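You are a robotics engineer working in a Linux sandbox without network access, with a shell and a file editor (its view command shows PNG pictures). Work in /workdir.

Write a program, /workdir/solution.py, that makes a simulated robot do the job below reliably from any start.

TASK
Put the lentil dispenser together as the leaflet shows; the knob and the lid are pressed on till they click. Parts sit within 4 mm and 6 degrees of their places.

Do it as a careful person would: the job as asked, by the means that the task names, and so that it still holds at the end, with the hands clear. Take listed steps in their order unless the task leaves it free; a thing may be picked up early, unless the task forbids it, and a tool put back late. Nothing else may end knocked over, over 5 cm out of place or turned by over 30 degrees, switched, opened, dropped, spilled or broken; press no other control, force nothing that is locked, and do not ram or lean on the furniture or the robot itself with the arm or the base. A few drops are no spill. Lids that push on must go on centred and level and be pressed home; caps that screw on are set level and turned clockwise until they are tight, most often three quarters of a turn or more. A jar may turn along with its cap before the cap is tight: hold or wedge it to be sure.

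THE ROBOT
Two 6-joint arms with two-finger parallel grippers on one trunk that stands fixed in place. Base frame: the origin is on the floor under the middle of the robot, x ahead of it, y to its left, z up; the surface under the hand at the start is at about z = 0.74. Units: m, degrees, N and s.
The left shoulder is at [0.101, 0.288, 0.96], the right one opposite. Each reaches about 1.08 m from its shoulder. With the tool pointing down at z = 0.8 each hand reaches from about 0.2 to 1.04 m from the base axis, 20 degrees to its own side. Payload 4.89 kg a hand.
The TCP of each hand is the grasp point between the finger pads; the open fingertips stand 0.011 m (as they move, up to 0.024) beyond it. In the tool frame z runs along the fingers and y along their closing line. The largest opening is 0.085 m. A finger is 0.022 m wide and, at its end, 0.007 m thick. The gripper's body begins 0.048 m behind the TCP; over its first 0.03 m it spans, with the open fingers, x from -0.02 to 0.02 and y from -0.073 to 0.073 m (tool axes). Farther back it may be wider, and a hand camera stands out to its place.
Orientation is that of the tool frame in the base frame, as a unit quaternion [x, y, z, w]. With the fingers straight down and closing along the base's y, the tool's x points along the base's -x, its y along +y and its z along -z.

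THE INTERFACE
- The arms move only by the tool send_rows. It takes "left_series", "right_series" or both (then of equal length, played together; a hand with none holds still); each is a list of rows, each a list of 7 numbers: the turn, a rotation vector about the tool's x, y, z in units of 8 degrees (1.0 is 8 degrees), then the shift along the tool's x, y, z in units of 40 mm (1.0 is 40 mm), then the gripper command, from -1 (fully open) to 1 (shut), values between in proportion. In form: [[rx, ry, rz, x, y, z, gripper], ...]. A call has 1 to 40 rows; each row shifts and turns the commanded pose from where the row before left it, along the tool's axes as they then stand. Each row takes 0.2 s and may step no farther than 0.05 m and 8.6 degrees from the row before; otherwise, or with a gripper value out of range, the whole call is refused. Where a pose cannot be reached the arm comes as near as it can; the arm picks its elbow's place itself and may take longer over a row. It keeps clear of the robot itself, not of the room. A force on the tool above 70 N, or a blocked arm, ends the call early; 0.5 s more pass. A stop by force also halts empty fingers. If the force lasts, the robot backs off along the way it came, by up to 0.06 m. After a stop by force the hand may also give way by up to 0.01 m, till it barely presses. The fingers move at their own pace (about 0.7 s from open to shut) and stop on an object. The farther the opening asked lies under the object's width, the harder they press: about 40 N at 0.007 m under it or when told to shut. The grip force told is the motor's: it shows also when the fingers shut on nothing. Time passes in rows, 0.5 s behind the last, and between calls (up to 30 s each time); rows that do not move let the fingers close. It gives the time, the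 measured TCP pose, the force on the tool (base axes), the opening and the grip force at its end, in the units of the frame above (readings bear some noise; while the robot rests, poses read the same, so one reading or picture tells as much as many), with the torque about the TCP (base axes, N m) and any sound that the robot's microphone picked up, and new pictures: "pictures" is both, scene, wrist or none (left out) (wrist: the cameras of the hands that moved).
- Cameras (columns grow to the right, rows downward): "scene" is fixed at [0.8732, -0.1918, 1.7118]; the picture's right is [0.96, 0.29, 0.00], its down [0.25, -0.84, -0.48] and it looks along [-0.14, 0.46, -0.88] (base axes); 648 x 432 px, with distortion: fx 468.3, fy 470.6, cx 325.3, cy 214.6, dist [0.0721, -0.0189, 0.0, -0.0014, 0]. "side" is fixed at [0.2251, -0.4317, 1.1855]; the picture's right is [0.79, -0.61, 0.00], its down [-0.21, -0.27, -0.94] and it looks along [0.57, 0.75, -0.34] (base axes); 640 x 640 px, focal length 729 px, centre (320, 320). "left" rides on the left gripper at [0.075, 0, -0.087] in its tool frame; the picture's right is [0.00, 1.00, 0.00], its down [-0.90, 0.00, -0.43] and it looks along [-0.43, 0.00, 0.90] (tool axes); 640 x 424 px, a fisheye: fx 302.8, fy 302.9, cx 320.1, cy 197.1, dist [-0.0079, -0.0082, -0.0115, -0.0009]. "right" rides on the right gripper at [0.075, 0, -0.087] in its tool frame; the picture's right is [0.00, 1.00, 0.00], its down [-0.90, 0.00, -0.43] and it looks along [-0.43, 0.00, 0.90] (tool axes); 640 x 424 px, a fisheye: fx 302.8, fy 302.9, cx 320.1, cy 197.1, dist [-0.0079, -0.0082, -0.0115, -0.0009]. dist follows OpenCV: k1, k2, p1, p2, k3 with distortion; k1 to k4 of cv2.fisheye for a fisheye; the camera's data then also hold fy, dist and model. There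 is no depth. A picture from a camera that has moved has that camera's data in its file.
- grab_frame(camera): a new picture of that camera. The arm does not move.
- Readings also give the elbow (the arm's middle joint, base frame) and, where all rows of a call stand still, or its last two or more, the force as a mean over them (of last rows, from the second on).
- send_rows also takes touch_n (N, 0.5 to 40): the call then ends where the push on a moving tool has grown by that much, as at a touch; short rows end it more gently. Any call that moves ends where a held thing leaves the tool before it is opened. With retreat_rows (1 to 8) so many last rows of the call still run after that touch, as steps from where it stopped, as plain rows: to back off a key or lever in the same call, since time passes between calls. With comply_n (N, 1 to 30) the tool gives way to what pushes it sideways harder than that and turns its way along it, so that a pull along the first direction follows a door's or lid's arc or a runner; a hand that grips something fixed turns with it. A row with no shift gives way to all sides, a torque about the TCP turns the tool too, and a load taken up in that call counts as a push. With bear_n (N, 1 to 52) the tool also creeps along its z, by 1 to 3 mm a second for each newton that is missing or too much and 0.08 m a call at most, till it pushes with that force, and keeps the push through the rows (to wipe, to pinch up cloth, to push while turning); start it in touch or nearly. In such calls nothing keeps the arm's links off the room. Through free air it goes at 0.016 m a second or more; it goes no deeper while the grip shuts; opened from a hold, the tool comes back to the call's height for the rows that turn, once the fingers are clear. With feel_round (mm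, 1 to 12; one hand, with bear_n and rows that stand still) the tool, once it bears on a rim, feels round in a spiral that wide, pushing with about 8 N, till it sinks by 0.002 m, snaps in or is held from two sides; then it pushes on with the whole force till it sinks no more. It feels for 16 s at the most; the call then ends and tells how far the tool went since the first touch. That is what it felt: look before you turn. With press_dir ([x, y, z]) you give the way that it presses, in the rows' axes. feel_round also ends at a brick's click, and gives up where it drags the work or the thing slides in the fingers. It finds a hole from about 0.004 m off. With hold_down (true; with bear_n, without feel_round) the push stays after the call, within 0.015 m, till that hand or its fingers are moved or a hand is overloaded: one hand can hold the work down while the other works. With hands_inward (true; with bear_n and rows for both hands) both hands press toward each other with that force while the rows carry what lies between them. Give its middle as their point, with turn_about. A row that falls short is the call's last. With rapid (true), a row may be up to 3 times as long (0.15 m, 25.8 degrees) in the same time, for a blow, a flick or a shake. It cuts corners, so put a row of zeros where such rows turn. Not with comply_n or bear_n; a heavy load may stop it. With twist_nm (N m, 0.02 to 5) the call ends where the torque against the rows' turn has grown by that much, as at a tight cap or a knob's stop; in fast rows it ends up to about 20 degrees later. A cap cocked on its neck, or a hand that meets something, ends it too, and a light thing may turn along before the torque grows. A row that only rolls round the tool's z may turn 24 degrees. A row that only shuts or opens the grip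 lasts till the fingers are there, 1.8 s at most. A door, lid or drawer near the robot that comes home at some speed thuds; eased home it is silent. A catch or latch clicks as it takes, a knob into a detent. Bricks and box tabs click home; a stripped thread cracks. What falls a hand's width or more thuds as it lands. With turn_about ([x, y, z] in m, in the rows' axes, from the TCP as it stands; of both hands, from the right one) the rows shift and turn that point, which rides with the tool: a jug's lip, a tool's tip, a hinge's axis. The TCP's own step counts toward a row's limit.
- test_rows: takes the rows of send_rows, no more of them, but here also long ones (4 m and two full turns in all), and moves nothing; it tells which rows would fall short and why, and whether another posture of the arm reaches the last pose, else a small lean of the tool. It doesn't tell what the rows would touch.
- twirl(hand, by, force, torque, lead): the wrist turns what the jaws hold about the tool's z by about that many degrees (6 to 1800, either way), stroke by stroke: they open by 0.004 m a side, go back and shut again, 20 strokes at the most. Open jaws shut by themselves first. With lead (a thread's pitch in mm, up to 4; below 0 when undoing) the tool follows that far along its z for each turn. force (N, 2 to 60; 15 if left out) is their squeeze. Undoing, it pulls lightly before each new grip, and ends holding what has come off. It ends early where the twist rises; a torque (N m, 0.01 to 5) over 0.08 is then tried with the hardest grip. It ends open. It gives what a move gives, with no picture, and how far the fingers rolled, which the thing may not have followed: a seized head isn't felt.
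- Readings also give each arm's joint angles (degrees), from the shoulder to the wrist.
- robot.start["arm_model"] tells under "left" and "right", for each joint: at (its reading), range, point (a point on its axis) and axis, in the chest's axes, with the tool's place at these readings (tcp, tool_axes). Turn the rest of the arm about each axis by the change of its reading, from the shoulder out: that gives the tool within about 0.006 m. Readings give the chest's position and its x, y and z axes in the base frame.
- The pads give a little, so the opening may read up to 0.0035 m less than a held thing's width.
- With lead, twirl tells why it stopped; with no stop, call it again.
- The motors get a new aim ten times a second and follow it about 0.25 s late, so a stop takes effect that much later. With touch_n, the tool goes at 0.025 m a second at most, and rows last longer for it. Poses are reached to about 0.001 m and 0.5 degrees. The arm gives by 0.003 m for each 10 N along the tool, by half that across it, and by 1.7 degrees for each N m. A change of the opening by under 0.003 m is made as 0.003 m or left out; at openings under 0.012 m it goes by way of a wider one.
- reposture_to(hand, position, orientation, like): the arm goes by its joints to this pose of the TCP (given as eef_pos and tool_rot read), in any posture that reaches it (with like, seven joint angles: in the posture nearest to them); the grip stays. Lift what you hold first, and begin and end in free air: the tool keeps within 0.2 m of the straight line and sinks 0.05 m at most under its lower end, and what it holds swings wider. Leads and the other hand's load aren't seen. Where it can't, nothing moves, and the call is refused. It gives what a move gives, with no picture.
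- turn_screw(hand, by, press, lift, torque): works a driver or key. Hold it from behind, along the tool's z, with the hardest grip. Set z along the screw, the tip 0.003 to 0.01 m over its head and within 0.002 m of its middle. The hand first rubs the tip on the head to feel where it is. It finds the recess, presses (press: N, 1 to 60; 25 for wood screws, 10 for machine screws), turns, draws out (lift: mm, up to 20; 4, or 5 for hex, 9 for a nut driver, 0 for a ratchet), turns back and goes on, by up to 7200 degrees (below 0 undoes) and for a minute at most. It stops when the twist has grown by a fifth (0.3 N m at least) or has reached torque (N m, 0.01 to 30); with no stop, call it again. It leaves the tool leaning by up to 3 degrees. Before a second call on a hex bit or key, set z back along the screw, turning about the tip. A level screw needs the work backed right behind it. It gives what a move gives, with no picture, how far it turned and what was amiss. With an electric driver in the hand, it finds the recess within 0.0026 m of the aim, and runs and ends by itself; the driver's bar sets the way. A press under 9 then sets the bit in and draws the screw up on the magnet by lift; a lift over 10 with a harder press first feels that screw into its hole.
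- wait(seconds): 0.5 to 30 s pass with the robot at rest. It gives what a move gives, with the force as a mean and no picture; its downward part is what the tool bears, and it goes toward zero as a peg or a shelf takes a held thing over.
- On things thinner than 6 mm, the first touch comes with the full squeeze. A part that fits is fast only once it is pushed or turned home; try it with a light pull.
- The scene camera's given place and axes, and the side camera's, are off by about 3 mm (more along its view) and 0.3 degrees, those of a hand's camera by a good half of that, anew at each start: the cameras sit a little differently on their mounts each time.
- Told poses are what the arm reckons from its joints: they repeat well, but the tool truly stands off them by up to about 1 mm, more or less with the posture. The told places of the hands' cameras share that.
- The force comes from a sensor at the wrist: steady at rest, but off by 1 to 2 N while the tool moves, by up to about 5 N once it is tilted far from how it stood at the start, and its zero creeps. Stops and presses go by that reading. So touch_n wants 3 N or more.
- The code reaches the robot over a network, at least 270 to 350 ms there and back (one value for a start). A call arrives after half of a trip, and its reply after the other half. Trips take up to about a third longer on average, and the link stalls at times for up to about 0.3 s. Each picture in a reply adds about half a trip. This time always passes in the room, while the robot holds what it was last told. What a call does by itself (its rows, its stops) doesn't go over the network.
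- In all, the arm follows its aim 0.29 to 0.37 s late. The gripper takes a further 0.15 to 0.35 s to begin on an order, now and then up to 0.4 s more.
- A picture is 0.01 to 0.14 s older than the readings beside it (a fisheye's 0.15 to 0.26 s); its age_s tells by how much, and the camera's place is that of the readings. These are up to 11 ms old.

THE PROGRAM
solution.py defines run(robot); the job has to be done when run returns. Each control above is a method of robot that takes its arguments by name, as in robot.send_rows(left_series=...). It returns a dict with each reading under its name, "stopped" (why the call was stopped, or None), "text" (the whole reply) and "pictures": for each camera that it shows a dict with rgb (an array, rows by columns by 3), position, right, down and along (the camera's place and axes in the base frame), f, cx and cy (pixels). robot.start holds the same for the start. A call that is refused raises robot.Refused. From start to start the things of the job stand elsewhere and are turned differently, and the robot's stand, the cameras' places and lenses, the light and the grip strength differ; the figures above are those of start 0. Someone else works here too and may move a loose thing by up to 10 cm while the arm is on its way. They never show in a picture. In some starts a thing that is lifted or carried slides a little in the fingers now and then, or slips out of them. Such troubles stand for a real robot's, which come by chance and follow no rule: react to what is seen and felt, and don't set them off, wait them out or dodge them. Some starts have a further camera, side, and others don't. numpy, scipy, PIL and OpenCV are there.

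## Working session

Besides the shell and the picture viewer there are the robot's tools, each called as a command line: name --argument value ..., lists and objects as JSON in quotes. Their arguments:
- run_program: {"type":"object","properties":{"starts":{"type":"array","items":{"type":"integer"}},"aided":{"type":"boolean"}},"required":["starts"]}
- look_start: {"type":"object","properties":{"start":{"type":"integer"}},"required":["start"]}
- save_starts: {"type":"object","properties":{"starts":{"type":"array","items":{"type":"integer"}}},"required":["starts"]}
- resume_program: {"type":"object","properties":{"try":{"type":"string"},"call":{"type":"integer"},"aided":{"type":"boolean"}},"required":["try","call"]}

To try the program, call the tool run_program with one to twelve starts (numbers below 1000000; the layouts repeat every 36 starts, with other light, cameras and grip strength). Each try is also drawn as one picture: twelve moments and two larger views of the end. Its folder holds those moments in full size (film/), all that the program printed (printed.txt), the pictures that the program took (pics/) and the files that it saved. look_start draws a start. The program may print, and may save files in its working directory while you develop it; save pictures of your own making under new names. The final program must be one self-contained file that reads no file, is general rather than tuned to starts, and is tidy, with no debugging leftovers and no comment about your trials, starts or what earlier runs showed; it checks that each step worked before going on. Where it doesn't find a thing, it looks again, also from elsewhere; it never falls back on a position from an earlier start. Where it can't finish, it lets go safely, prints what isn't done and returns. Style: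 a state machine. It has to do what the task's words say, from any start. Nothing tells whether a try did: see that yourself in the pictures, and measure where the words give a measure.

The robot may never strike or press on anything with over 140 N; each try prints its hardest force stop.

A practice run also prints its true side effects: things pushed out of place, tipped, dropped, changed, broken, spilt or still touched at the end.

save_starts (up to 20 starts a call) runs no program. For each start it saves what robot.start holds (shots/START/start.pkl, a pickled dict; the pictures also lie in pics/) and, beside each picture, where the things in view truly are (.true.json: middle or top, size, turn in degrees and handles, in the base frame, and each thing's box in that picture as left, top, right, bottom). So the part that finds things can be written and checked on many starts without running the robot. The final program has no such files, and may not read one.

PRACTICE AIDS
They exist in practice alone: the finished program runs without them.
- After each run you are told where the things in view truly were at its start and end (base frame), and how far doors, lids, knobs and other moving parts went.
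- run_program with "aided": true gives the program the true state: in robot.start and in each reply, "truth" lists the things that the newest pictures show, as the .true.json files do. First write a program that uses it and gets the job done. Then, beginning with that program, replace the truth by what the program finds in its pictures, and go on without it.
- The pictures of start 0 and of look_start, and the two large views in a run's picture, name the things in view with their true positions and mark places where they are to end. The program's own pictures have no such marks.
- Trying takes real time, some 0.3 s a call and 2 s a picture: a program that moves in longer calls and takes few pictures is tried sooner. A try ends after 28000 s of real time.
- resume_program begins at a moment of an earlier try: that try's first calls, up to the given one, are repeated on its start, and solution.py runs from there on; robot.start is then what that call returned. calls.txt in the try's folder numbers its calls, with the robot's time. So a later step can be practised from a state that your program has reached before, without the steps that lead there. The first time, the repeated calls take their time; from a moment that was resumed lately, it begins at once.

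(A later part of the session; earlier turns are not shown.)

```bash
cd /workdir; cat src/d_vision.py
```

```text
# ------------------------------------------------------------------ vision

TABLE_Z, BOARD_Z = 0.74, 0.756
BOARD_SIZE = np.array([0.30, 0.77])
CAMERA = pose((0.075, 0, -0.0875), turn(Y, -25.49)[:3, :3] @ turn(Z, 90)[:3, :3])     # in the tool frame


class View:
    """A picture with its camera's place and, for a hand camera, the hand as it then stood."""

    def __init__(self, picture, arm=None):
        self.picture, self.arm = picture, arm
        axes = np.array([picture['right'], picture['down'], picture['along']], float).T
        self.told = pose(picture['position'], Rotation.from_matrix(axes).as_matrix())
        self.image = cv2.GaussianBlur(picture['rgb'].astype(np.float32), (0, 0), 0.7)
        self.tool = self.told @ inverse(CAMERA)
        self.hands = [(gripper_at(arm.gap)[2], self.tool)] if arm else []
        self.floor = 0.25 * float(np.percentile(self.image[::4, ::4], 75))      # contrast is judged above this

    @property
    def camera(self):
        return self.told @ shift(*self.arm.mount) if self.arm else self.told

    def pixels(self, q):
        """Where points given in the camera's frame show."""
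        picture = self.picture
        k = picture.get('dist', np.zeros(5))
        off_axis = np.maximum(norm(q[..., :2]), 1e-9)
        t = np.arctan2(off_axis, q[..., 2])
        if picture.get('model') == 'fisheye':
            r = np.where(t < 1.08, t * (1 + t ** 2 * (k[0] + t ** 2 * (k[1] + t ** 2 * (k[2] + t ** 2 * k[3])))), 9)
        else:
            r = np.tan(np.minimum(t, 0.9))
            r = r * (1 + r ** 2 * (k[0] + r ** 2 * k[1]))
        focal = (picture['f'], picture.get('fy', picture['f']))
        return q[..., :2] * (r / off_axis)[..., None] * focal + (picture['cx'], picture['cy'])

    def project(self, points):
        return self.pixels(apply(inverse(self.camera), points))

    def framed(self, pixels, border=5):
        height, width = self.image.shape[:2]
        return ((pixels > border) & (pixels < (width - border, height - border))).all(-1)

    def sample(self, pixels, image=None):
        pixels = pixels.astype(np.float32)
        return cv2.remap(self.image if image is None else image, pixels[..., 0], pixels[..., 1], cv2.INTER_LINEAR)

    def rays(self, step):
        """The directions, in the frame of a hand's camera, of every step-th pixel."""
        height, width = self.image.shape[:2]
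        middle = (self.picture['cx'], self.picture['cy'])
        grid = np.stack(np.meshgrid(np.arange(step // 2, width, step), np.arange(step // 2, height, step)), -1) - middle
        angles = np.linspace(0, 1.07, 200)
        radii = self.pixels(np.c_[np.sin(angles), 0 * angles, np.cos(angles)])[:, 0] - middle[0]
        t = np.interp(norm(grid), radii, angles)[..., None]
        return np.concatenate([unit(grid) * np.sin(t), np.cos(t)], -1)

    @cached_property
    def open(self):
        """A mask that is zero where the hand's own fingers show."""
        if self.arm is None:
            return np.ones(self.image.shape[:2], np.float32)
        rays, eye = self.rays(4), CAMERA @ shift(*self.arm.mount)
        covered = self.hands[0][0].hides(eye[:3, 3], apply(eye, rays.reshape(-1, 3))).reshape(rays.shape[:2])
        mask = cv2.resize(np.float32(~covered), self.image.shape[1::-1], interpolation=cv2.INTER_NEAREST)
        return cv2.erode(mask, np.ones((15, 15), np.uint8))

    def shows(self, point):
        pixel = self.project(point[None, None])
        return bool(self.framed(pixel, 20).all() and self.sample(pixel, self.open).all())

    def plan(self, corner, size, cell, height):
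        """The picture as seen from above on a level plane (rows along x), and where that is valid."""
        x, y = np.meshgrid(*(c + cell * np.arange(n) for c, n in zip(corner, size)), indexing='ij')
        pixels = self.project(np.stack([x, y, np.full_like(x, height)], -1))
        return self.sample(pixels), self.sample(pixels, self.open) * self.framed(pixels)


def best_views(views, point):
    """The nearest views of a point, all from one hand, since the two arms do not quite agree."""
    near = sorted((view for view in views if view.shows(point)), key=lambda view: norm(view.camera[:3, 3] - point))
    return [view for view in near if view.arm is near[0].arm][:3]


def warmth(rgb):
    return (rgb[..., 0] - rgb[..., 2]) / (rgb[..., 0] + rgb[..., 2] + 12)


def find_board(views):
    """The board's pose, as the rectangle that is warmer in colour than what lies round it, and by how much."""
    corner, cell, size = np.array([0.3, -0.6]), 5 * MM, (200, 360)
    inner = np.round(BOARD_SIZE / cell).astype(int) // 2 * 2 + 1
    contrast, weight = 0, 1e-6
    for view in views:
        rgb, valid = view.plan(corner, size, cell, BOARD_Z)
        layers = np.dstack([warmth(rgb) * valid, valid])
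        core, whole, wide = (cv2.boxFilter(layers, -1, tuple(inner[::-1] + extra), normalize=False,
                                           borderType=cv2.BORDER_CONSTANT) for extra in (-10, 0, 10))
        rim, surround = whole - core, wide - whole
        seen = np.minimum(rim[..., 1], surround[..., 1])
        contrast += seen * (rim[..., 0] / (rim[..., 1] + 1) - surround[..., 0] / (surround[..., 1] + 1))
        weight += seen
    score = contrast / (weight + 1000)
    best = np.unravel_index(score.argmax(), size)
    return shift(*(corner + cell * np.array(best)), BOARD_Z), float(score[best])


@dataclass(eq=False)
class Thing:
    name: str
    shape: Shape
    pose: np.ndarray = None     # None while it is not known where it is
    seated: bool = False

    def at(self, T):
        return Thing(self.name, self.shape, T)

    @property
    def centre(self):
        return apply(self.pose, self.shape.mesh.centre)

    @property
    def blocks(self):
        return self.shape.blocks.at(self.pose)


@dataclass
class Trace:
    """Points on the edges of a thing that should show in a view, in the thing's frame."""
    thing: Thing
    view: View
    points: np.ndarray
    directions: np.ndarray
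    inward: np.ndarray          # +1 or -1 on the outline, by the side that the thing is on; else 0
    trust: np.ndarray           # how surely an edge shows there


GUESSES = np.vstack([np.zeros(6), 3.4 * qmc.Halton(6, scramble=False).random(61)[1:] - 1.7])


class Fit:
    """The motion that pulls some things, as one body, onto the edges that some views show.

    slop is how far they may be off, along and about the axes of frame; others are the things that may hide them.
    """

    def __init__(self, things, slop, views, others=(), frame=None):
        self.things, self.slop, self.views, self.others = [copy(thing) for thing in things], slop, views, others
        self.frame = pose(things[0].centre) if frame is None else frame
        self.twist = np.zeros(6)
        self.retrace()

    @property
    def motion(self):
        return twisted(self.frame, self.twist) @ inverse(self.frame)

    @property
    def pose(self):
        return self.motion @ self.things[0].pose

    def retrace(self):
        self.traces = [trace for trace in starmap(self.trace, product(self.things, self.views)) if trace]

    def trace(self, thing, view):
        T, mesh, eye = self.motion @ thing.pose, thing.shape.mesh, view.camera[:3, 3]
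        own_eye = apply(inverse(T), eye)
        pixel = norm(own_eye - mesh.centre) / view.picture['f']
        if not view.framed(view.project(apply(T, mesh.corners))).any():
            return None
        points, directions = mesh.contour(own_eye, max(3 * pixel, mesh.radius / 25))
        across = np.cross(unit(points - own_eye), directions)
        world = apply(T, points)
        shown = (norm(across) > 0.3) & view.framed(view.project(world), 8)
        covers = [(other.shape.mesh, self.motion @ other.pose) for other in self.things if other is not thing]
        for cover, place in covers + [(other.shape.mesh, other.pose) for other in self.others] + view.hands:
            to_cover, to_own = apply(place, cover.centre) - eye, apply(T, mesh.centre) - eye
            apart = np.radians(angle_between(to_cover, to_own))
            if apart < 1.2 * (cover.radius / norm(to_cover) + mesh.radius / norm(to_own)):
                shown[shown] = ~cover.hides(apply(inverse(place), eye), apply(inverse(place), world[shown]))
        if shown.sum() < 12:
            return None
        points, across = points[shown], unit(across[shown])
        sides = [mesh.depth(own_eye, points + side * 1.5 * pixel * across) < 9 for side in (1, -1)]
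        inward = sides[0].astype(int) - sides[1]
        trust = np.where(inward != 0, 1.0, (sides[0] & sides[1]) * (0.0 if thing.shape.tone == 'dark' else 0.4))
        return Trace(thing, view, points, directions[shown], inward, trust)

    def measure(self, trace, radius):
        """How far off, in pixels, the nearest fitting edge lies at each point, and how plain it is.

        Also gives the points, and how many pixels each goes across its edge for a shift along x, y and z.
        """
        view, T = trace.view, self.motion @ trace.thing.pose
        points, along, camera = apply(T, trace.points), trace.directions @ T[:3, :3].T, view.camera
        across = unit(np.cross(points - camera[:3, 3], along))
        pixels, ahead, aside = view.project(np.stack([points, points + 1e-5 * along, points + 1e-5 * across]))
        tangent = unit(ahead - pixels)
        normal = tangent[:, ::-1] * (1, -1)
        gain = dot(aside - pixels, normal) / 1e-5
        normal *= np.sign(gain)[:, None]
        steps = 0.5 * np.arange(-int(2 * radius) - 3, int(2 * radius) + 4)
        comb = pixels[:, None] + steps[:, None] * normal[:, None]
        strands = [view.sample(comb + k * tangent[:, None]) for k in (-1.5, 0, 1.5)]
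        profile = sum(strands) / 3
        rise = (profile[:, 4:] - profile[:, :-4])
        level = profile[:, 2:-2].mean(2) + view.floor
        strength = norm(rise) / level
        lengthwise = norm(strands[2] - strands[0])[:, 2:-2] / level
        if trace.thing.shape.tone == 'dark':
            strength = strength * (rise.sum(2) * trace.inward[:, None] <= 0)
        before, here, after = strength[:, :-2], strength[:, 1:-1], strength[:, 2:]
        plain = np.clip((here - 0.8 * lengthwise[:, 1:-1]) / 0.16, 0, 1.5) * ((here >= before) & (here > after))
        at = np.arange(len(points)), (plain * np.exp(-1.2 * (steps[3:-3] / radius) ** 2)).argmax(1)
        peak = 0.5 * (before - after)[at] / np.minimum((before - 2 * here + after)[at], -1e-6)
        offset = steps[3:-3][at[1]] + 0.5 * np.clip(peak, -0.5, 0.5)
        return offset, np.minimum(plain[at], 1), points, across * np.abs(gain)[:, None]

    def refine(self, radii):
        """A step of weighted least squares for each radius, in pixels, within which edges are looked for."""
        for radius in radii:
            frame = twisted(self.frame, self.twist)
            matrix, pull = np.diag(self.slop ** -2), -self.twist / self.slop ** 2
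            for trace in self.traces:
                offset, plain, points, gain = self.measure(trace, radius)
                weight = 0.5 * np.sqrt(plain * (0.15 + trace.trust)) / (1 + (offset / (0.3 * radius + 0.2)) ** 2)
                rows = np.c_[gain @ frame[:3, :3], np.cross(points - frame[:3, 3], gain) @ frame[:3, :3]]
                rows = rows * weight[:, None]
                matrix, pull = matrix + rows.T @ rows, pull + rows.T @ (offset * weight)
            self.twist = self.twist + np.linalg.solve(matrix, pull)

    def settle(self, tries=1):
        """Refines so many guesses from within the slop, and goes on with the best."""
        results = []
        for guess in GUESSES[:tries]:
            self.twist = guess * self.slop
            self.refine((6, 4, 3, 2.5, 2))
            results.append((self.score() - 0.002 * norm(self.twist / self.slop) ** 2, self.twist))
        self.twist = max(results, key=lambda result: result[0])[1]
        self.retrace()
        self.refine((3, 2, 2, 1.5))
        return self

    def score(self):
        """The share of the edges in sight that the pictures bear out."""
        found, expected = 0.0, 6.0
        for trace in self.traces:
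            offset, plain, _, _ = self.measure(trace, 2)
            found += trace.trust @ (plain * np.exp(-0.5 * (offset / 1.1) ** 4))
            expected += trace.trust.sum()
        return found / expected


def aim_camera(arm, views):
    """Finds how the camera sits on its mount from the open finger pads in its pictures; tells how well that fits."""
    arm.mount, own = np.zeros(3), [copy(view) for view in views]
    for view in own:
        view.told, view.hands = CAMERA, []
    fit = Fit([Thing('pads', PADS, np.eye(4))], spread(1.8, 1.8, 3, 0.01, 0.01, 0.01), own).settle(60)
    arm.mount = -fit.twist[:3] @ CAMERA[:3, :3]
    return fit


BINS = 8                        # directions of edges
TONES = ('dark', 'red', 'pale')


def features(view, board):
    """For each pixel: how plainly a level edge of each heading runs there, how well it has each tone, and 1."""
    image = view.image
    gx, gy = (cv2.Sobel(image, -1, *order) / 4 for order in ((1, 0), (0, 1)))
    xx, yy, xy = dot(gx, gx), dot(gy, gy), dot(gx, gy)
    slant = 0.5 * np.arctan2(2 * xy, xx - yy)[..., None]
    strength = np.sqrt(np.hypot(2 * xy, xx - yy)) / (image.mean(2) + view.floor)
    rays = view.rays(1) @ view.camera[:3, :3].T
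    tangent = np.cos(slant) * np.gradient(rays, axis=0) - np.sin(slant) * np.gradient(rays, axis=1)
    plane = np.cross(rays, tangent)
    course = np.arctan2(plane[..., 0], -plane[..., 1])
    plain = np.clip((strength - 0.05) / 0.2, 0, 1)
    layers = [cv2.dilate(np.float32(plain * np.cos(course - np.pi * k / BINS) ** 12), np.ones((3, 3), np.uint8))
              for k in range(BINS)]
    layers = [cv2.GaussianBlur(layer - 0.5 * sum(layers) / BINS, (0, 0), 1.0) for layer in layers]
    rgb, valid = view.plan(board[:2, 3] - BOARD_SIZE / 2, (30, 77), 0.01, BOARD_Z)
    wood = rgb[valid > 0] if (valid > 0).sum() > 50 else image.reshape(-1, 3)
    red, green, blue = np.moveaxis(image / np.median(wood[warmth(wood) >= np.median(warmth(wood))], axis=0), -1, 0)
    tones = ((0.5 - red) / 0.2, (red - 1.6 * green) / 0.12, (blue - 1.15) / 0.3)
    return np.float32(np.dstack([*layers, *np.clip(tones, 0, 1), 1 + 0 * red]) * view.open[..., None])


class Chart:
    """What some views agree on, level by level above the table: the ground on which parts are searched for."""
    CELL, LEVEL = 2.5 * MM, 4 * MM

    def __init__(self, views, board):
        self.views, self.maps = views, [features(view, board) for view in views]
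        self.corner, self.size = board[:2, 3] - (0.27, 0.6), (270, 500)
        self.levels = {}

    def level(self, index):
        if index not in self.levels:
            x, y = np.meshgrid(*(c + self.CELL * (5 * np.arange(n // 5) + 2) for c, n in zip(self.corner, self.size)),
                               indexing='ij')
            points = np.stack([x, y, np.full_like(x, TABLE_Z + self.LEVEL * index)], -1)
            total = 0
            for view, layers in zip(self.views, self.maps):
                pixels, reach = view.project(points), norm(points - view.camera[:3, 3])
                inside = cv2.erode(np.float32(view.framed(pixels)), np.ones((3, 3), np.uint8))
                pixels, weight = (cv2.resize(np.float32(a), self.size[::-1]) for a in (pixels, inside * (0.3 / reach) ** 4))
                total = total + view.sample(pixels, layers) * weight[..., None]
            self.levels[index] = np.ascontiguousarray(np.moveaxis(total[..., :-1] / (total[..., -1:] + 0.25), -1, 0))
        return self.levels[index]

    def marks(self, shape, T):
        """The marks that a shape in the pose T leaves on the chart: points, their layers and their weights."""
        mesh = shape.mesh
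        eye = apply(inverse(T), apply(T, mesh.centre) + 2 * Z)
        points, directions = mesh.contour(eye, mesh.radius / 7)
        directions = directions @ T[:3, :3].T
        level = np.abs(directions[:, 2]) < 0.7
        if shape.tone == 'dark':
            across = unit(np.cross(points - eye, directions @ T[:3, :3])) * 4 * MM
            level &= np.maximum(mesh.depth(eye, points + across), mesh.depth(eye, points - across)) > 9
        points, courses = apply(T, points[level]), np.arctan2(directions[level, 1], directions[level, 0])
        spots = apply(T, mesh.centre) + mesh.radius * np.array(list(product(*[np.linspace(-0.8, 0.8, 8)] * 2, [0])))
        depth = mesh.depth(eye, apply(inverse(T), spots))
        top = apply(T, eye)
        spots = (top + (spots - top) * depth[:, None])[depth < 9]
        return points, courses, spots if shape.tone in TONES + ('clear',) else spots[:0]

    def search(self, shape, rest, height, region, lean=np.eye(4), count=3):
        """The best (score, pose) of a shape that rests so, turned any way and then leant, in a region (low, high)."""
        points, courses, spots = self.marks(shape, rest)
        tone = BINS + TONES.index(shape.tone if shape.tone in TONES else 'pale')
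        turns = rest @ shape.turns @ inverse(rest)
        period = 360 / sum(turns[:, 2, 2] > 0.999)
        step = np.degrees(4 * MM / norm(points[:, :2]).max())
        yaws = [0.0] if period < 20 else np.arange(0, period, period / np.ceil(period / step))
        margin = int(shape.mesh.radius / self.CELL) + 12
        low, high = (np.clip(((edge - self.corner) / self.CELL).astype(int), margin, np.array(self.size) - margin)
                     for edge in region)
        if (high <= low).any():
            return []
        best, poses = np.full(high - low, -1, np.float32), []
        which = np.zeros(high - low, int)
        for yaw in yaws:
            T = lean @ turn(Z, yaw)
            T = shift(z=height - apply(T @ rest, shape.mesh.corners)[:, 2].min()) @ T
            poses.append(T @ rest)
            layers = np.round((courses + np.radians(yaw)) / np.pi * BINS).astype(int) % BINS
            score = self.gather(apply(T, points), layers, low, high)
            if len(spots):
                score = score * (0.3 + 0.7 * self.gather(apply(T, spots), np.full(len(spots), tone), low, high))
            which[score > best] = len(poses) - 1
            best = np.maximum(best, score)
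        found = []
        for _ in range(count):
            i, j = np.unravel_index(best.argmax(), best.shape)
            found.append((float(best[i, j]), shift(*(self.corner + self.CELL * (low + (i, j)))) @ poses[which[i, j]]))
            best[max(0, i - 6):i + 7, max(0, j - 6):j + 7] = -1
        return found

    def gather(self, points, layers, low, high):
        total = np.zeros(high - low, np.float32)
        cells = np.round(points[:, :2] / self.CELL).astype(int)
        levels = np.round((points[:, 2] - TABLE_Z) / self.LEVEL).astype(int)
        for (i, j), level, layer in zip(cells, levels, layers):
            total += self.level(level)[layer, low[0] + i:high[0] + i, low[1] + j:high[1] + j]
        return total / len(points)
```

```bash
cd /workdir; cat src/e_world.py
```

```text
# ------------------------------------------------------ the room and its things

SURE, LIKELY = 0.5, 0.36        # scores of a fit
LOOSE = spread(4, 4, 4, 5, 5, 5)


def lowest(thing):
    corners = apply(thing.pose, thing.shape.mesh.corners)
    return corners[corners[:, 2].argmin()]


def top_side(thing):
    """The direction, in the base frame, of that side of a part which comes nearest to lying up."""
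    ups = (thing.pose @ thing.shape.turns)[:, :3, :3] @ unit(np.array(thing.shape.ups)).T
    return max(np.moveaxis(ups, 1, 2).reshape(-1, 3), key=lambda up: up[2])


def lies_flat(thing):
    return angle_between(top_side(thing), Z) < 1


def tipped(thing, tilt, level):
    """The thing turned about its middle and set down on this level."""
    thing = thing.at(pose(thing.centre) @ tilt @ pose(-thing.centre) @ thing.pose)
    return thing.at(moved(thing.pose, Z * (level - lowest(thing)[2])))


def fit_resting(thing, views, others, doubt=3.0, tries=8):
    """Fits a part that lies flat on something or leans from its lowest point; doubt is in mm."""
    if lies_flat(thing):
        return Fit([thing], spread(doubt, doubt, 0.7, 0.05, 0.05, doubt), views, others).settle(tries)
    return Fit([thing], spread(doubt, doubt, 1, 3, 3, doubt), views, others, pose(lowest(thing))).settle(2 * tries)


def nearest_like(thing, target):
    """Of the poses in which a part looks the same, the one that is nearest to the target."""
    return min(thing.pose @ thing.shape.turns, key=lambda T: angle(T, target))


def misfit(thing, target):
    """How far a part is from a pose, in m and degrees; a round part may be turned about its axis."""
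    T, centre = nearest_like(thing, target), thing.shape.mesh.centre
    round_part = thing.name in ('cup', 'wheel', 'knob')
    return (float(norm(apply(T, centre) - apply(target, centre))),
            angle_between(T[:3, 2], target[:3, 2]) if round_part else angle(T, target))


def doubles(thing):
    return [thing.at(thing.pose @ T) for T in (np.eye(4), *thing.shape.doubles)]


class World:
    def __init__(self, board):
        self.board = Thing('board', BOARD, board)
        self.leaflet = Thing('leaflet', LEAFLET, board @ shift(0.17, 0, TABLE_Z - BOARD_Z))
        self.parts = {name: Thing(name, SHAPES[name.split()[-1]]) for name in ('foot', *SEATS)}
        self.leaflet_doubt = 0.06
        self.cloths = Blocks([], [])
        self.last_seen = {}

    def known(self, without=()):
        return [thing for thing in self.parts.values() if thing.pose is not None and thing not in without]

    def missing(self):
        return [thing for thing in self.parts.values() if thing.pose is None and not thing.seated]

    def dispenser(self):
        return [thing for thing in self.known() if thing.seated]

    def seat(self, thing):
        return self.parts[SEATS[thing.name].carrier].pose @ SEATS[thing.name].place

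    def lose(self, thing):
        """Notes that a part is not where it was thought to be; what sits on the foot goes with it."""
        self.last_seen[thing.name] = thing.centre
        for part in self.dispenser() if thing.name == 'foot' else ():
            part.pose = None
        thing.pose, thing.seated = None, False

    def covers(self, without=()):
        return [self.board, *self.known(without)]

    def furniture(self):
        """The table and the board come first among its blocks."""
        table = block(600, 1500, -756, -16, x=120).at(self.board.pose)
        walls = (block(100, 2400, -756, 1000, x=400) + block(2000, 100, -756, 1000, y=690)).at(self.board.pose)
        leaflet = self.leaflet.blocks.grown((0, self.leaflet_doubt, 0, 0))
        return table + self.board.blocks + walls + leaflet + self.cloths

    def obstacles(self, without=()):
        return sum((thing.blocks for thing in self.known(without)), self.furniture())

    def overhang(self, points):
        """How far each point lies beyond the board's edges, along x and along y."""
        return np.abs(apply(inverse(self.board.pose), points)[..., :2]) - BOARD_SIZE / 2

    def measure_furniture(self, scene, views):
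        self.board.pose = Fit([self.board], spread(8, 8, 0.1, 0.01, 0.01, 0.5), views).settle(16).pose
        sheet = self.board.pose @ shift(0.175, 0, TABLE_Z - BOARD_Z)
        y, z = np.meshgrid(np.arange(-0.34, 0.34, 2 * MM), np.arange(0.03, 0.28, 2 * MM))
        pixels = scene.project(apply(sheet @ SHEET_LEAN, np.stack([0 * y, y, z], -1)))
        grey = np.log(scene.sample(pixels).mean(2) + scene.floor)
        paper = np.percentile(grey, 75, axis=0)
        printed = np.minimum((cv2.dilate(grey, np.ones((9, 9))) - grey > 0.3).mean(0), 0.15)
        sides = np.r_[-np.ones(6), np.ones(6), np.zeros(198), np.ones(6), -np.ones(6)]
        evidence = np.convolve(paper, sides, 'valid') + 0.2 * np.convolve(printed, np.ones(len(sides)), 'valid')
        middle = y[0, evidence.argmax() + len(sides) // 2]
        rough = Fit([self.leaflet.at(sheet @ shift(y=middle))], spread(5, 5, 2, 0.2, 1, 1), [scene]).settle(16)
        fine = Fit([self.leaflet.at(rough.pose)], spread(7, 14, 1, 0.1, 0.5, 0.5), views).settle(60)
        best = max(rough, fine, key=Fit.score)
        if best.score() > LIKELY:
            self.leaflet.pose, self.leaflet_doubt = best.pose, 5 * MM

    def mark_cloth(self, chart):
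        """Takes a large red-checked patch beside the board for a heap of cloth."""
        red = np.uint8(chart.level(6)[BINS + TONES.index('red')] > 0.03)
        patches = cv2.findContours(cv2.morphologyEx(red, cv2.MORPH_CLOSE, np.ones((15, 15))),
                                   cv2.RETR_EXTERNAL, cv2.CHAIN_APPROX_NONE)[0]
        for patch in patches:
            (x, y), (width, depth), yaw = cv2.minAreaRect(np.float32(patch[:, 0, ::-1]))
            place = shift(*(chart.corner + chart.CELL * np.array([x, y])), TABLE_Z) @ turn(Z, yaw)
            width, depth = width * chart.CELL / MM, depth * chart.CELL / MM
            if min(width, depth) > 60 and self.overhang(place[:3, 3])[1] > 0:
                self.cloths += block(width, depth, 0, 50, min(width, depth) / 3).at(place)

    def guesses(self, thing, chart, usual):
        """Poses in which the chart may show a part: upright on the board if usual, else any way and anywhere."""
        shape, middle, half = thing.shape, self.board.pose[:2, 3], BOARD_SIZE / 2
        rests = [shape.resting(up) for up in shape.ups]
        if usual:
            found = chart.search(shape, rests[0], BOARD_Z, (middle - half - 0.02, middle + half + 0.02))
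            return [T for _, T in found] + [self.board.pose @ T for T in HOLDERS if shape is SHAPES['post']]
        found = []
        for rest, level in product(rests, (TABLE_Z, TABLE_Z + 8 * MM, BOARD_Z, BOARD_Z + 14 * MM)):
            found += chart.search(shape, rest, level, (middle - half - 0.2, middle + half + 0.2), count=2)
        for out, lean in product((X, -X, Y, -Y), (20, 35)):
            edge, strip = middle + out[:2] * (half + 0.01), np.where(out[:2], 0.03, half + 0.03)
            found += chart.search(shape, rests[0], TABLE_Z, (edge - strip, edge + strip), turn(np.cross(Z, out), lean), 2)
        found.sort(key=lambda guess: -guess[0])
        return [T for _, T in found if self.vacant(thing.at(T))][:10]

    def vacant(self, thing):
        """Whether no part that has been found, nor the leaflet, stands in a thing's place."""
        solids = sum((other.blocks for other in self.known()), self.leaflet.blocks)
        return (solids.room(apply(thing.pose, thing.shape.points)) > -4.5 * MM
                and solids.room(thing.blocks.frames[:, :3, 3]) > -2 * MM)

    def find(self, chart):
        """Looks for the missing parts, and takes the surest finds first."""
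        finds = []
        for usual, needed in ((True, SURE), (False, LIKELY)):
            for thing in self.missing():
                for guess in map(thing.at, self.guesses(thing, chart, usual)):
                    views = best_views(chart.views, guess.centre)
                    fit = max((Fit([twin], LOOSE, views, self.covers()).settle() for twin in doubles(guess)), key=Fit.score)
                    finds.append((fit.score(), thing, fit.pose, views))
            for score, thing, T, views in sorted(finds, key=lambda find: -find[0]):
                if score > needed and thing.pose is None and self.vacant(thing.at(T)):
                    thing.pose = self.rest(thing.at(T), views).pose

    def rest(self, thing, views):
        """The fit of a part in the way of resting that suits both the views and what lies under it."""
        level, others = align(top_side(thing), Z), self.covers([self.parts[thing.name]])
        flat = tipped(thing, level, BOARD_Z)
        points = apply(flat.pose, thing.shape.points)
        base = points[points[:, 2] < points[:, 2].min() + 3 * MM]
        beyond = self.overhang(base)
        borne = np.float32(base[beyond.max(1) < MM, :2] / MM)
        ways = []
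        if len(borne) and cv2.pointPolygonTest(cv2.convexHull(borne), tuple(flat.centre[:2] / MM), True) > -3:
            ways.append(flat)
        if beyond.max(1).min() > -4 * MM:
            ways.append(tipped(thing, level, TABLE_Z))
        for axis in np.flatnonzero((beyond.max(0) > 0) & (beyond.min(0) < 0)):
            out = np.eye(3)[axis] * np.sign(flat.centre - self.board.pose[:3, 3])
            ways += [tipped(flat, turn(np.cross(Z, out), lean), TABLE_Z) for lean in (8, 18, 27, 36)]
        free = Fit([thing], LOOSE, views, others).settle(4)
        best = max((fit_resting(way, views, others) for way in ways), default=free,
                   key=lambda fit: fit.score() + 0.05 * lies_flat(fit.things[0]))
        raised = lowest(thing.at(free.pose))[2] > BOARD_Z + 7 * MM or angle_between(top_side(thing.at(free.pose)), Z) > 10
        return free if raised and free.score() > best.score() + 0.08 else best
```

```bash
cd /workdir; cat src/f_plan.py
```

```text
# ---------------------------------------------------------------- planning

def clearance(arm, tool, gap, obstacles, load=None):
    """The room that the hand at this pose and opening, its wrist and its load's points have."""
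    points = gripper_at(gap)[1]
    points = apply(tool, points if load is None else np.vstack([points, load]))
    return min(obstacles.room(points), obstacles.room(arm.posture(tool).knuckles[0], 0.1) - 0.065)


def route(arm, start, goal, gap, obstacles, load=None):
    """The legs (from, to, laps of yaw) of the lowest clear way between two tool poses, or None."""
    at_ends = [clearance(arm, T, gap, obstacles, load) - MM for T in (start, goal)]
    rolls = arm.posture([start, goal]).roll

    def clear(leg):
        poses = line(*leg[:2], 15 * MM, laps=leg[2])
        posture = arm.posture([leg[0], *poses])
        if posture.slack[1:].min() < -4 * MM or np.abs(np.diff(posture.roll)).max() > 90:
            return False
        for T in poses[np.argsort(np.arange(len(poses)) % 4, kind='stable')]:
            wanted = min(15 * MM, *(room + 0.15 * max(0.0, distance(T, end) - 0.04) if room > 0
                                    else room for room, end in zip(at_ends, (start, goal))))
            if clearance(arm, T, gap, obstacles, load) < wanted:
                return False
        return True

    def via(T, height, pull):
        inward = unit((arm.base - T[:3, 3]) * (1, 1, 0))
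        return moved(T, Z * max(0.0, height - T[2, 3]) + inward * pull)

    lowest = min(start[2, 3], goal[2, 3])
    for rise, pulls in sorted(product(np.arange(0, 0.4, 0.03), product((0, 0.04, 0.15), repeat=2)),
                              key=lambda option: option[0] + 2 * sum(option[1])):
        a, b = via(start, lowest + rise, pulls[0]), via(goal, lowest + rise, pulls[1])
        laps = (0, -1, 1) if abs(rolls[0] - rolls[1]) > 90 else (0,)
        across = next((leg for leg in ((a, b, k) for k in laps) if clear(leg)), None)
        if across:
            ends = [leg for leg in ((start, a, 0), (b, goal, 0)) if distance(*leg[:2]) > 0]
            if all(map(clear, ends)):
                return [leg for leg in ((start, a, 0), across, (b, goal, 0)) if leg is across or distance(*leg[:2]) > 0]
    return None


BACK_OFF = 70 * MM              # from where a hand looks before it closes in
HOVER = 12 * MM                 # how far before its seat's rim a part waits


@dataclass(eq=False)
class Grasp:
    tool: np.ndarray            # in the part's frame
    width: float
    cost: float

    @property
    def openings(self):
        return [min(OPEN, self.width + extra * MM) for extra in (24, 14, 8)]


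@lru_cache(maxsize=None)
def grasps(shape):
    """All ways to take a part, but for those that its likeness when turned gives."""
    found = []
    for pinch in shape.pinches:
        level = align(Y, pinch.line) if abs(pinch.line[2]) > 0.5 else turn(Z, heading(pinch.line) - 90)
        for tilt, depth, flip in product(range(0, 360, 15), pinch.depths, (0, 180)):
            width = pinch.width * MM
            tool = pose(np.multiply(pinch.point, MM)) @ level @ turn(Y, tilt) @ turn(Z, flip)
            grasp = Grasp(tool @ shift(z=depth * MM - tip_reach(width)), width,
                          pinch.cost + 0.3 * pinch.depths.index(depth))
            points = gripper_at(grasp.openings[-1])[1]
            if all(shape.blocks.room(apply(grasp.tool @ shift(z=-back * MM), points)) > 1.5 * MM
                   for back in (0, 8, 16, 28, 44)):
                found.append(grasp)
    return found


@dataclass
class Hold:
    """How a hand holds a part at one place."""
    cost: float
    turn: np.ndarray            # which of the part's like poses the grasp refers to
    tool: np.ndarray
    opening: float


class Station:
    """The holds that an arm can have on a part in a given pose; entry is the shift from where the part comes or goes."""

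    def __init__(self, arm, thing, obstacles, entry=30 * MM * Z, best_lean=0.0):
        self.arm, self.thing, self.obstacles, self.entry, self.best_lean = arm, thing, obstacles, entry, best_lean
        self.upstanding = Blocks(obstacles.frames[2:], obstacles.sizes[2:])
        self.grasps, self.holds = grasps(thing.shape), {}
        self.tools = thing.pose @ thing.shape.turns @ np.array([grasp.tool for grasp in self.grasps])[:, None]
        postures = [arm.posture(T) for T in (self.tools, self.tools @ shift(z=-BACK_OFF), pose(entry) @ self.tools)]
        slack = np.min([posture.slack for posture in postures], axis=0).reshape(self.tools.shape[:2])
        lean = np.degrees(np.arccos(np.clip(-self.tools[..., 2, 2], -1, 1)))
        askew = np.degrees(np.abs(self.tools[..., 2, 1]))
        costs = (((lean - best_lean) / 20) ** 2 + (askew / 15) ** 2 + (postures[0].roll.reshape(lean.shape) / 150) ** 4
                 + np.clip(1 - slack / 0.025, 0, 1))
        self.costs = np.where(slack > 6 * MM, costs, np.inf)

    def hold(self, index):
        """The best hold with that grasp, or None."""
        if index not in self.holds:
            best = None
            for k in np.argsort(self.costs[index]):
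                if self.costs[index, k] >= (best.cost if best else np.inf):
                    break
                fit = self.opening(self.grasps[index], self.tools[index, k])
                if fit and (best is None or self.costs[index, k] + fit[0] < best.cost):
                    best = Hold(self.costs[index, k] + fit[0], self.thing.shape.turns[k], self.tools[index, k], fit[1])
            self.holds[index] = best
        return self.holds[index]

    def hardship(self, easy=4.0, hopeless=12.0):
        """By how much its best hold costs more than an easy one."""
        bounds, best = self.costs.min(1) + [grasp.cost for grasp in self.grasps], hopeless
        for index in np.argsort(bounds):
            if best <= max(easy, bounds[index]):
                break
            hold = self.hold(index)
            best = min(best, hold.cost) if hold else best
        return max(0.0, best - easy)

    def opening(self, grasp, tool):
        """A cost for how tight it gets round the hand, and the best opening for it; None if there is no room."""
        shut = [tool, moved(tool, self.entry / 2), moved(tool, self.entry)]
        if any(clearance(self.arm, T, grasp.width, self.obstacles) < 1.2 * MM for T in shut):
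            return None
        options = []
        for rank, opening in enumerate(grasp.openings):
            way = [tool @ shift(z=-back) for back in (0, 0.015, 0.04, BACK_OFF)]
            if all(clearance(self.arm, T, opening, self.obstacles) > 1.2 * MM for T in way):
                room = min(clearance(self.arm, T, opening, self.upstanding) for T in way)
                options.append((0.4 * rank + 3 * max(0.0, 1 - room / (8 * MM)), opening))
                if room > 8 * MM:
                    break
        return min(options, default=None)


@dataclass
class Move:
    """Taking a part from one place to another."""
    arm: Arm
    name: str
    grasp: Grasp
    pick: Hold
    put: Hold
    goal: np.ndarray
    cost: float
    final: bool = False         # whether the goal is the part's place in the dispenser


def transfer(start, end, final=False):
    """The best move between two stations of one arm, or None."""
    bounds = start.costs.min(1) + end.costs.min(1) + [grasp.cost for grasp in start.grasps]
    best = None
    for index in np.argsort(bounds):
        if bounds[index] >= (best.cost - 0.5 if best else np.inf):
            break
        pick = start.hold(index)
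        put = pick and end.hold(index)
        if put:
            cost = start.grasps[index].cost + pick.cost + put.cost
            if best is None or cost < best.cost:
                best = Move(start.arm, start.thing.name, start.grasps[index], pick, put, end.thing.pose, cost, final)
    return best


def cheapest(moves):
    return min(filter(None, moves), key=lambda move: move.cost, default=None)


def viewpoint(arm, target, reach, yaw, obstacles):
    """A clear tool pose, turned about so, from which the camera sees the target from that far; or None."""
    options = product((0, 20, -20, 40, -40, 60, -60, 90, -90), (0, 12, 24, 36, 48))
    for more, lean in sorted(options, key=lambda option: abs(option[0]) + 1.2 * option[1]):
        T = tool_pose((0, 0, 0), yaw + more, lean)
        T = moved(T, target - apply(T @ CAMERA @ turn(X, 8), Z * reach))
        if arm.posture(T).slack[0] > 5 * MM and clearance(arm, T, OPEN, obstacles) > 0.02:
            return T
    return None


def holding_pose(arm, housing):
    """The tool's pose when it holds the housing against the knob: from above, the camera at the back if it can be."""
    poses = [housing @ tool_pose((0, 0, 43 * MM), yaw) for yaw in (-90, 90)]
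    return poses[0] if abs(arm.posture(poses[0]).roll[0]) < 165 else poses[1]


def hand_blocks(tool, gap):
    return gripper_at(gap)[0].at(tool)


class Planner:
    def __init__(self, world, left, right):
        self.world, self.left, self.right = world, left, right

    def seat_station(self, thing, carrier, obstacles):
        """The station at a part's seat on a carrier in this pose."""
        seat = SEATS[thing.name]
        entry = -carrier[:3, :3] @ seat.way * (seat.travel * MM + HOVER)
        if thing.name == 'knob':
            obstacles += hand_blocks(holding_pose(self.left, carrier), 56 * MM).grown(4 * MM)
            return Station(self.right, thing.at(carrier @ seat.place), obstacles, entry, best_lean=60)
        return Station(self.left, thing.at(carrier @ seat.place), obstacles, entry)

    def next_move(self, thing):
        """The move that brings a part nearer to its place; where other parts are in the way, one of theirs."""
        plan = self.foot_move if thing.name == 'foot' else self.part_move
        move = plan(thing)
        loose = [other for other in self.world.known([thing]) if not other.seated]
        for other in sorted(loose, key=lambda other: norm(other.centre - thing.centre))[:4] if move is None else ():
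            where, other.pose = other.pose, None
            freed = plan(thing)
            other.pose = where
            if freed:
                kept_free = drum(110, 0, 20).at(pose(thing.centre)) + drum(110, 0, 20).at(pose(freed.goal[:3, 3]))
                move = self.to_spot(other, other.shape.ups[0], self.world.obstacles([other]), kept_free)
            if move:
                break
        return move

    def part_move(self, thing):
        """The move to a part's seat, or else to a free spot from where the way is easier."""
        obstacles = self.world.obstacles([thing])
        seat = self.seat_station(thing, self.world.parts[SEATS[thing.name].carrier].pose, obstacles)
        direct = transfer(Station(seat.arm, thing, obstacles, best_lean=seat.best_lean / 2), seat, final=True)
        if direct and direct.cost < 4:
            return direct
        move = self.to_spot(thing, thing.shape.ups[0], obstacles, onward=seat)
        if direct and not (move and move.cost < direct.cost):
            return direct
        if move or angle_between(thing.pose[:3, :3] @ thing.shape.ups[0], Z) < 50:
            return move
        sides = sorted(thing.shape.ups[1:], key=lambda up: -up[2])
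        return next(filter(None, (self.to_spot(thing, up, obstacles) for up in sides)), None)

    def to_spot(self, thing, up, obstacles, kept_free=Blocks([], []), onward=None):
        """The best move to a free spot, to lie with that side up; its cost is mostly that of going onward."""
        starts, moves = [Station(arm, thing, obstacles) for arm in (self.left, self.right)], []
        for spot in self.free_spots(thing, up, obstacles + kept_free):
            ends = {start.arm: Station(start.arm, spot, obstacles) for start in starts}
            move = cheapest(transfer(start, ends[start.arm]) for start in starts)
            if move and onward:
                second = transfer(ends[onward.arm], onward)
                move.cost = 0.3 * move.cost + 1 + second.cost if second else np.inf
            if move and move.cost < np.inf:
                moves.append(move)
            if len(moves) >= 6:
                break
        return cheapest(moves)

    def free_spots(self, thing, up, obstacles):
        """A part laid, turned various ways, on the roomiest spots of the board that both arms reach well."""
        board, rest = self.world.board.pose, thing.shape.resting(up)
        radius = norm(apply(rest, thing.shape.mesh.corners)[:, :2]).max()
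        xs, ys = (np.arange(radius + 0.02 - half, half - radius - 0.02, 0.01) for half in BOARD_SIZE / 2)
        points = apply(board, np.array(list(product(xs, ys, [0.01]))))
        room = obstacles.gaps(points, slice(2, None)).min(0) - radius
        far = np.maximum(*(norm((points - arm.base)[:, :2]) for arm in (self.left, self.right)))
        merit = np.where(room > 0.01, np.minimum(room, 0.07) - 0.3 * np.maximum(far - 0.85, 0), -np.inf)
        turns = rest @ thing.shape.turns @ inverse(rest)
        for _ in range(6):
            point = points[merit.argmax()]
            if merit.max() == -np.inf:
                return
            merit[norm(points - point) < 0.06] = -np.inf
            for yaw in range(0, 360 // sum(turns[:, 2, 2] > 0.999), 45):
                yield thing.at(shift(*point[:2], BOARD_Z) @ turn(Z, yaw) @ rest)

    def foot_move(self, foot):
        """The move to the nearest pose of the foot in which the hands can do all steps; if it stays, without grasp."""
        obstacles = self.world.obstacles([foot])
        start = Station(self.left, foot, obstacles)
        steps = 0.02 * np.arange(-8, 9)
        options = sorted(product(steps, steps, range(-90, 90, 10)),
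                         key=lambda option: np.hypot(option[0], option[1]) / 0.05 + abs(option[2]) / 30)

        def moves():
            for x, y, yaw in options:
                place = self.facing(moved(foot.pose @ turn(Z, yaw), (x, y, 0)))
                if self.within_reach(place) and x == y == yaw == 0:
                    yield Move(self.left, foot.name, None, None, None, place, 0.0, True)
                elif self.within_reach(place) and self.fits(foot.at(place), obstacles):
                    yield transfer(start, Station(self.left, foot.at(place), obstacles), final=True)

        tried = []
        for move in islice(filter(None, moves()), 25):
            tried.append((self.hardship(move.goal), move))
            if tried[-1][0] == 0:
                break
        return min(tried, key=lambda trial: trial[0], default=(0, None))[1]

    def facing(self, foot):
        """The foot's pose, told so that the knob's side is the one toward the right arm."""
        return foot if foot[:3, 1] @ (foot[:3, 3] - self.right.base) > 0 else foot @ turn(Z, 180)

    def within_reach(self, place):
        knob = place @ tool_pose((0, -0.03, 0.131), 90, 60)
        lid = [place @ tool_pose((0, 0, 0.31), yaw) for yaw in (0, 90, 180, 270)]
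        return (self.right.posture(knob).slack[0] > 0.018 and np.median(self.left.posture(lid).slack) > 0.012
                and abs(self.left.posture(lid[3]).roll[0]) < 160)

    def fits(self, foot, obstacles):
        points = apply(foot.pose, foot.shape.points)
        return self.world.overhang(points).max() < -5 * MM and obstacles.gaps(points, slice(2, None)).min() > 10 * MM

    def hardship(self, place):
        """How awkward it is, with the foot there, to take the parts near it and to put all parts in; 0 if easy."""
        parts = {name: thing.at(thing.pose) for name, thing in self.world.parts.items()}
        parts['foot'].pose, total = place, 0.0
        for name, seat in SEATS.items():
            thing, carrier = parts[name], parts[seat.carrier].pose
            others = [other.blocks for other in parts.values() if other is not thing and other.pose is not None]
            obstacles = sum(others, self.world.furniture())
            station = self.seat_station(thing, carrier, obstacles)
            total += 3 * station.hardship()
            if thing.pose is not None and distance(thing.pose, place) < 0.2:
                total += min(Station(arm, thing, obstacles).hardship() for arm in {station.arm, self.left})
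            thing.pose = carrier @ seat.place
        return total
```

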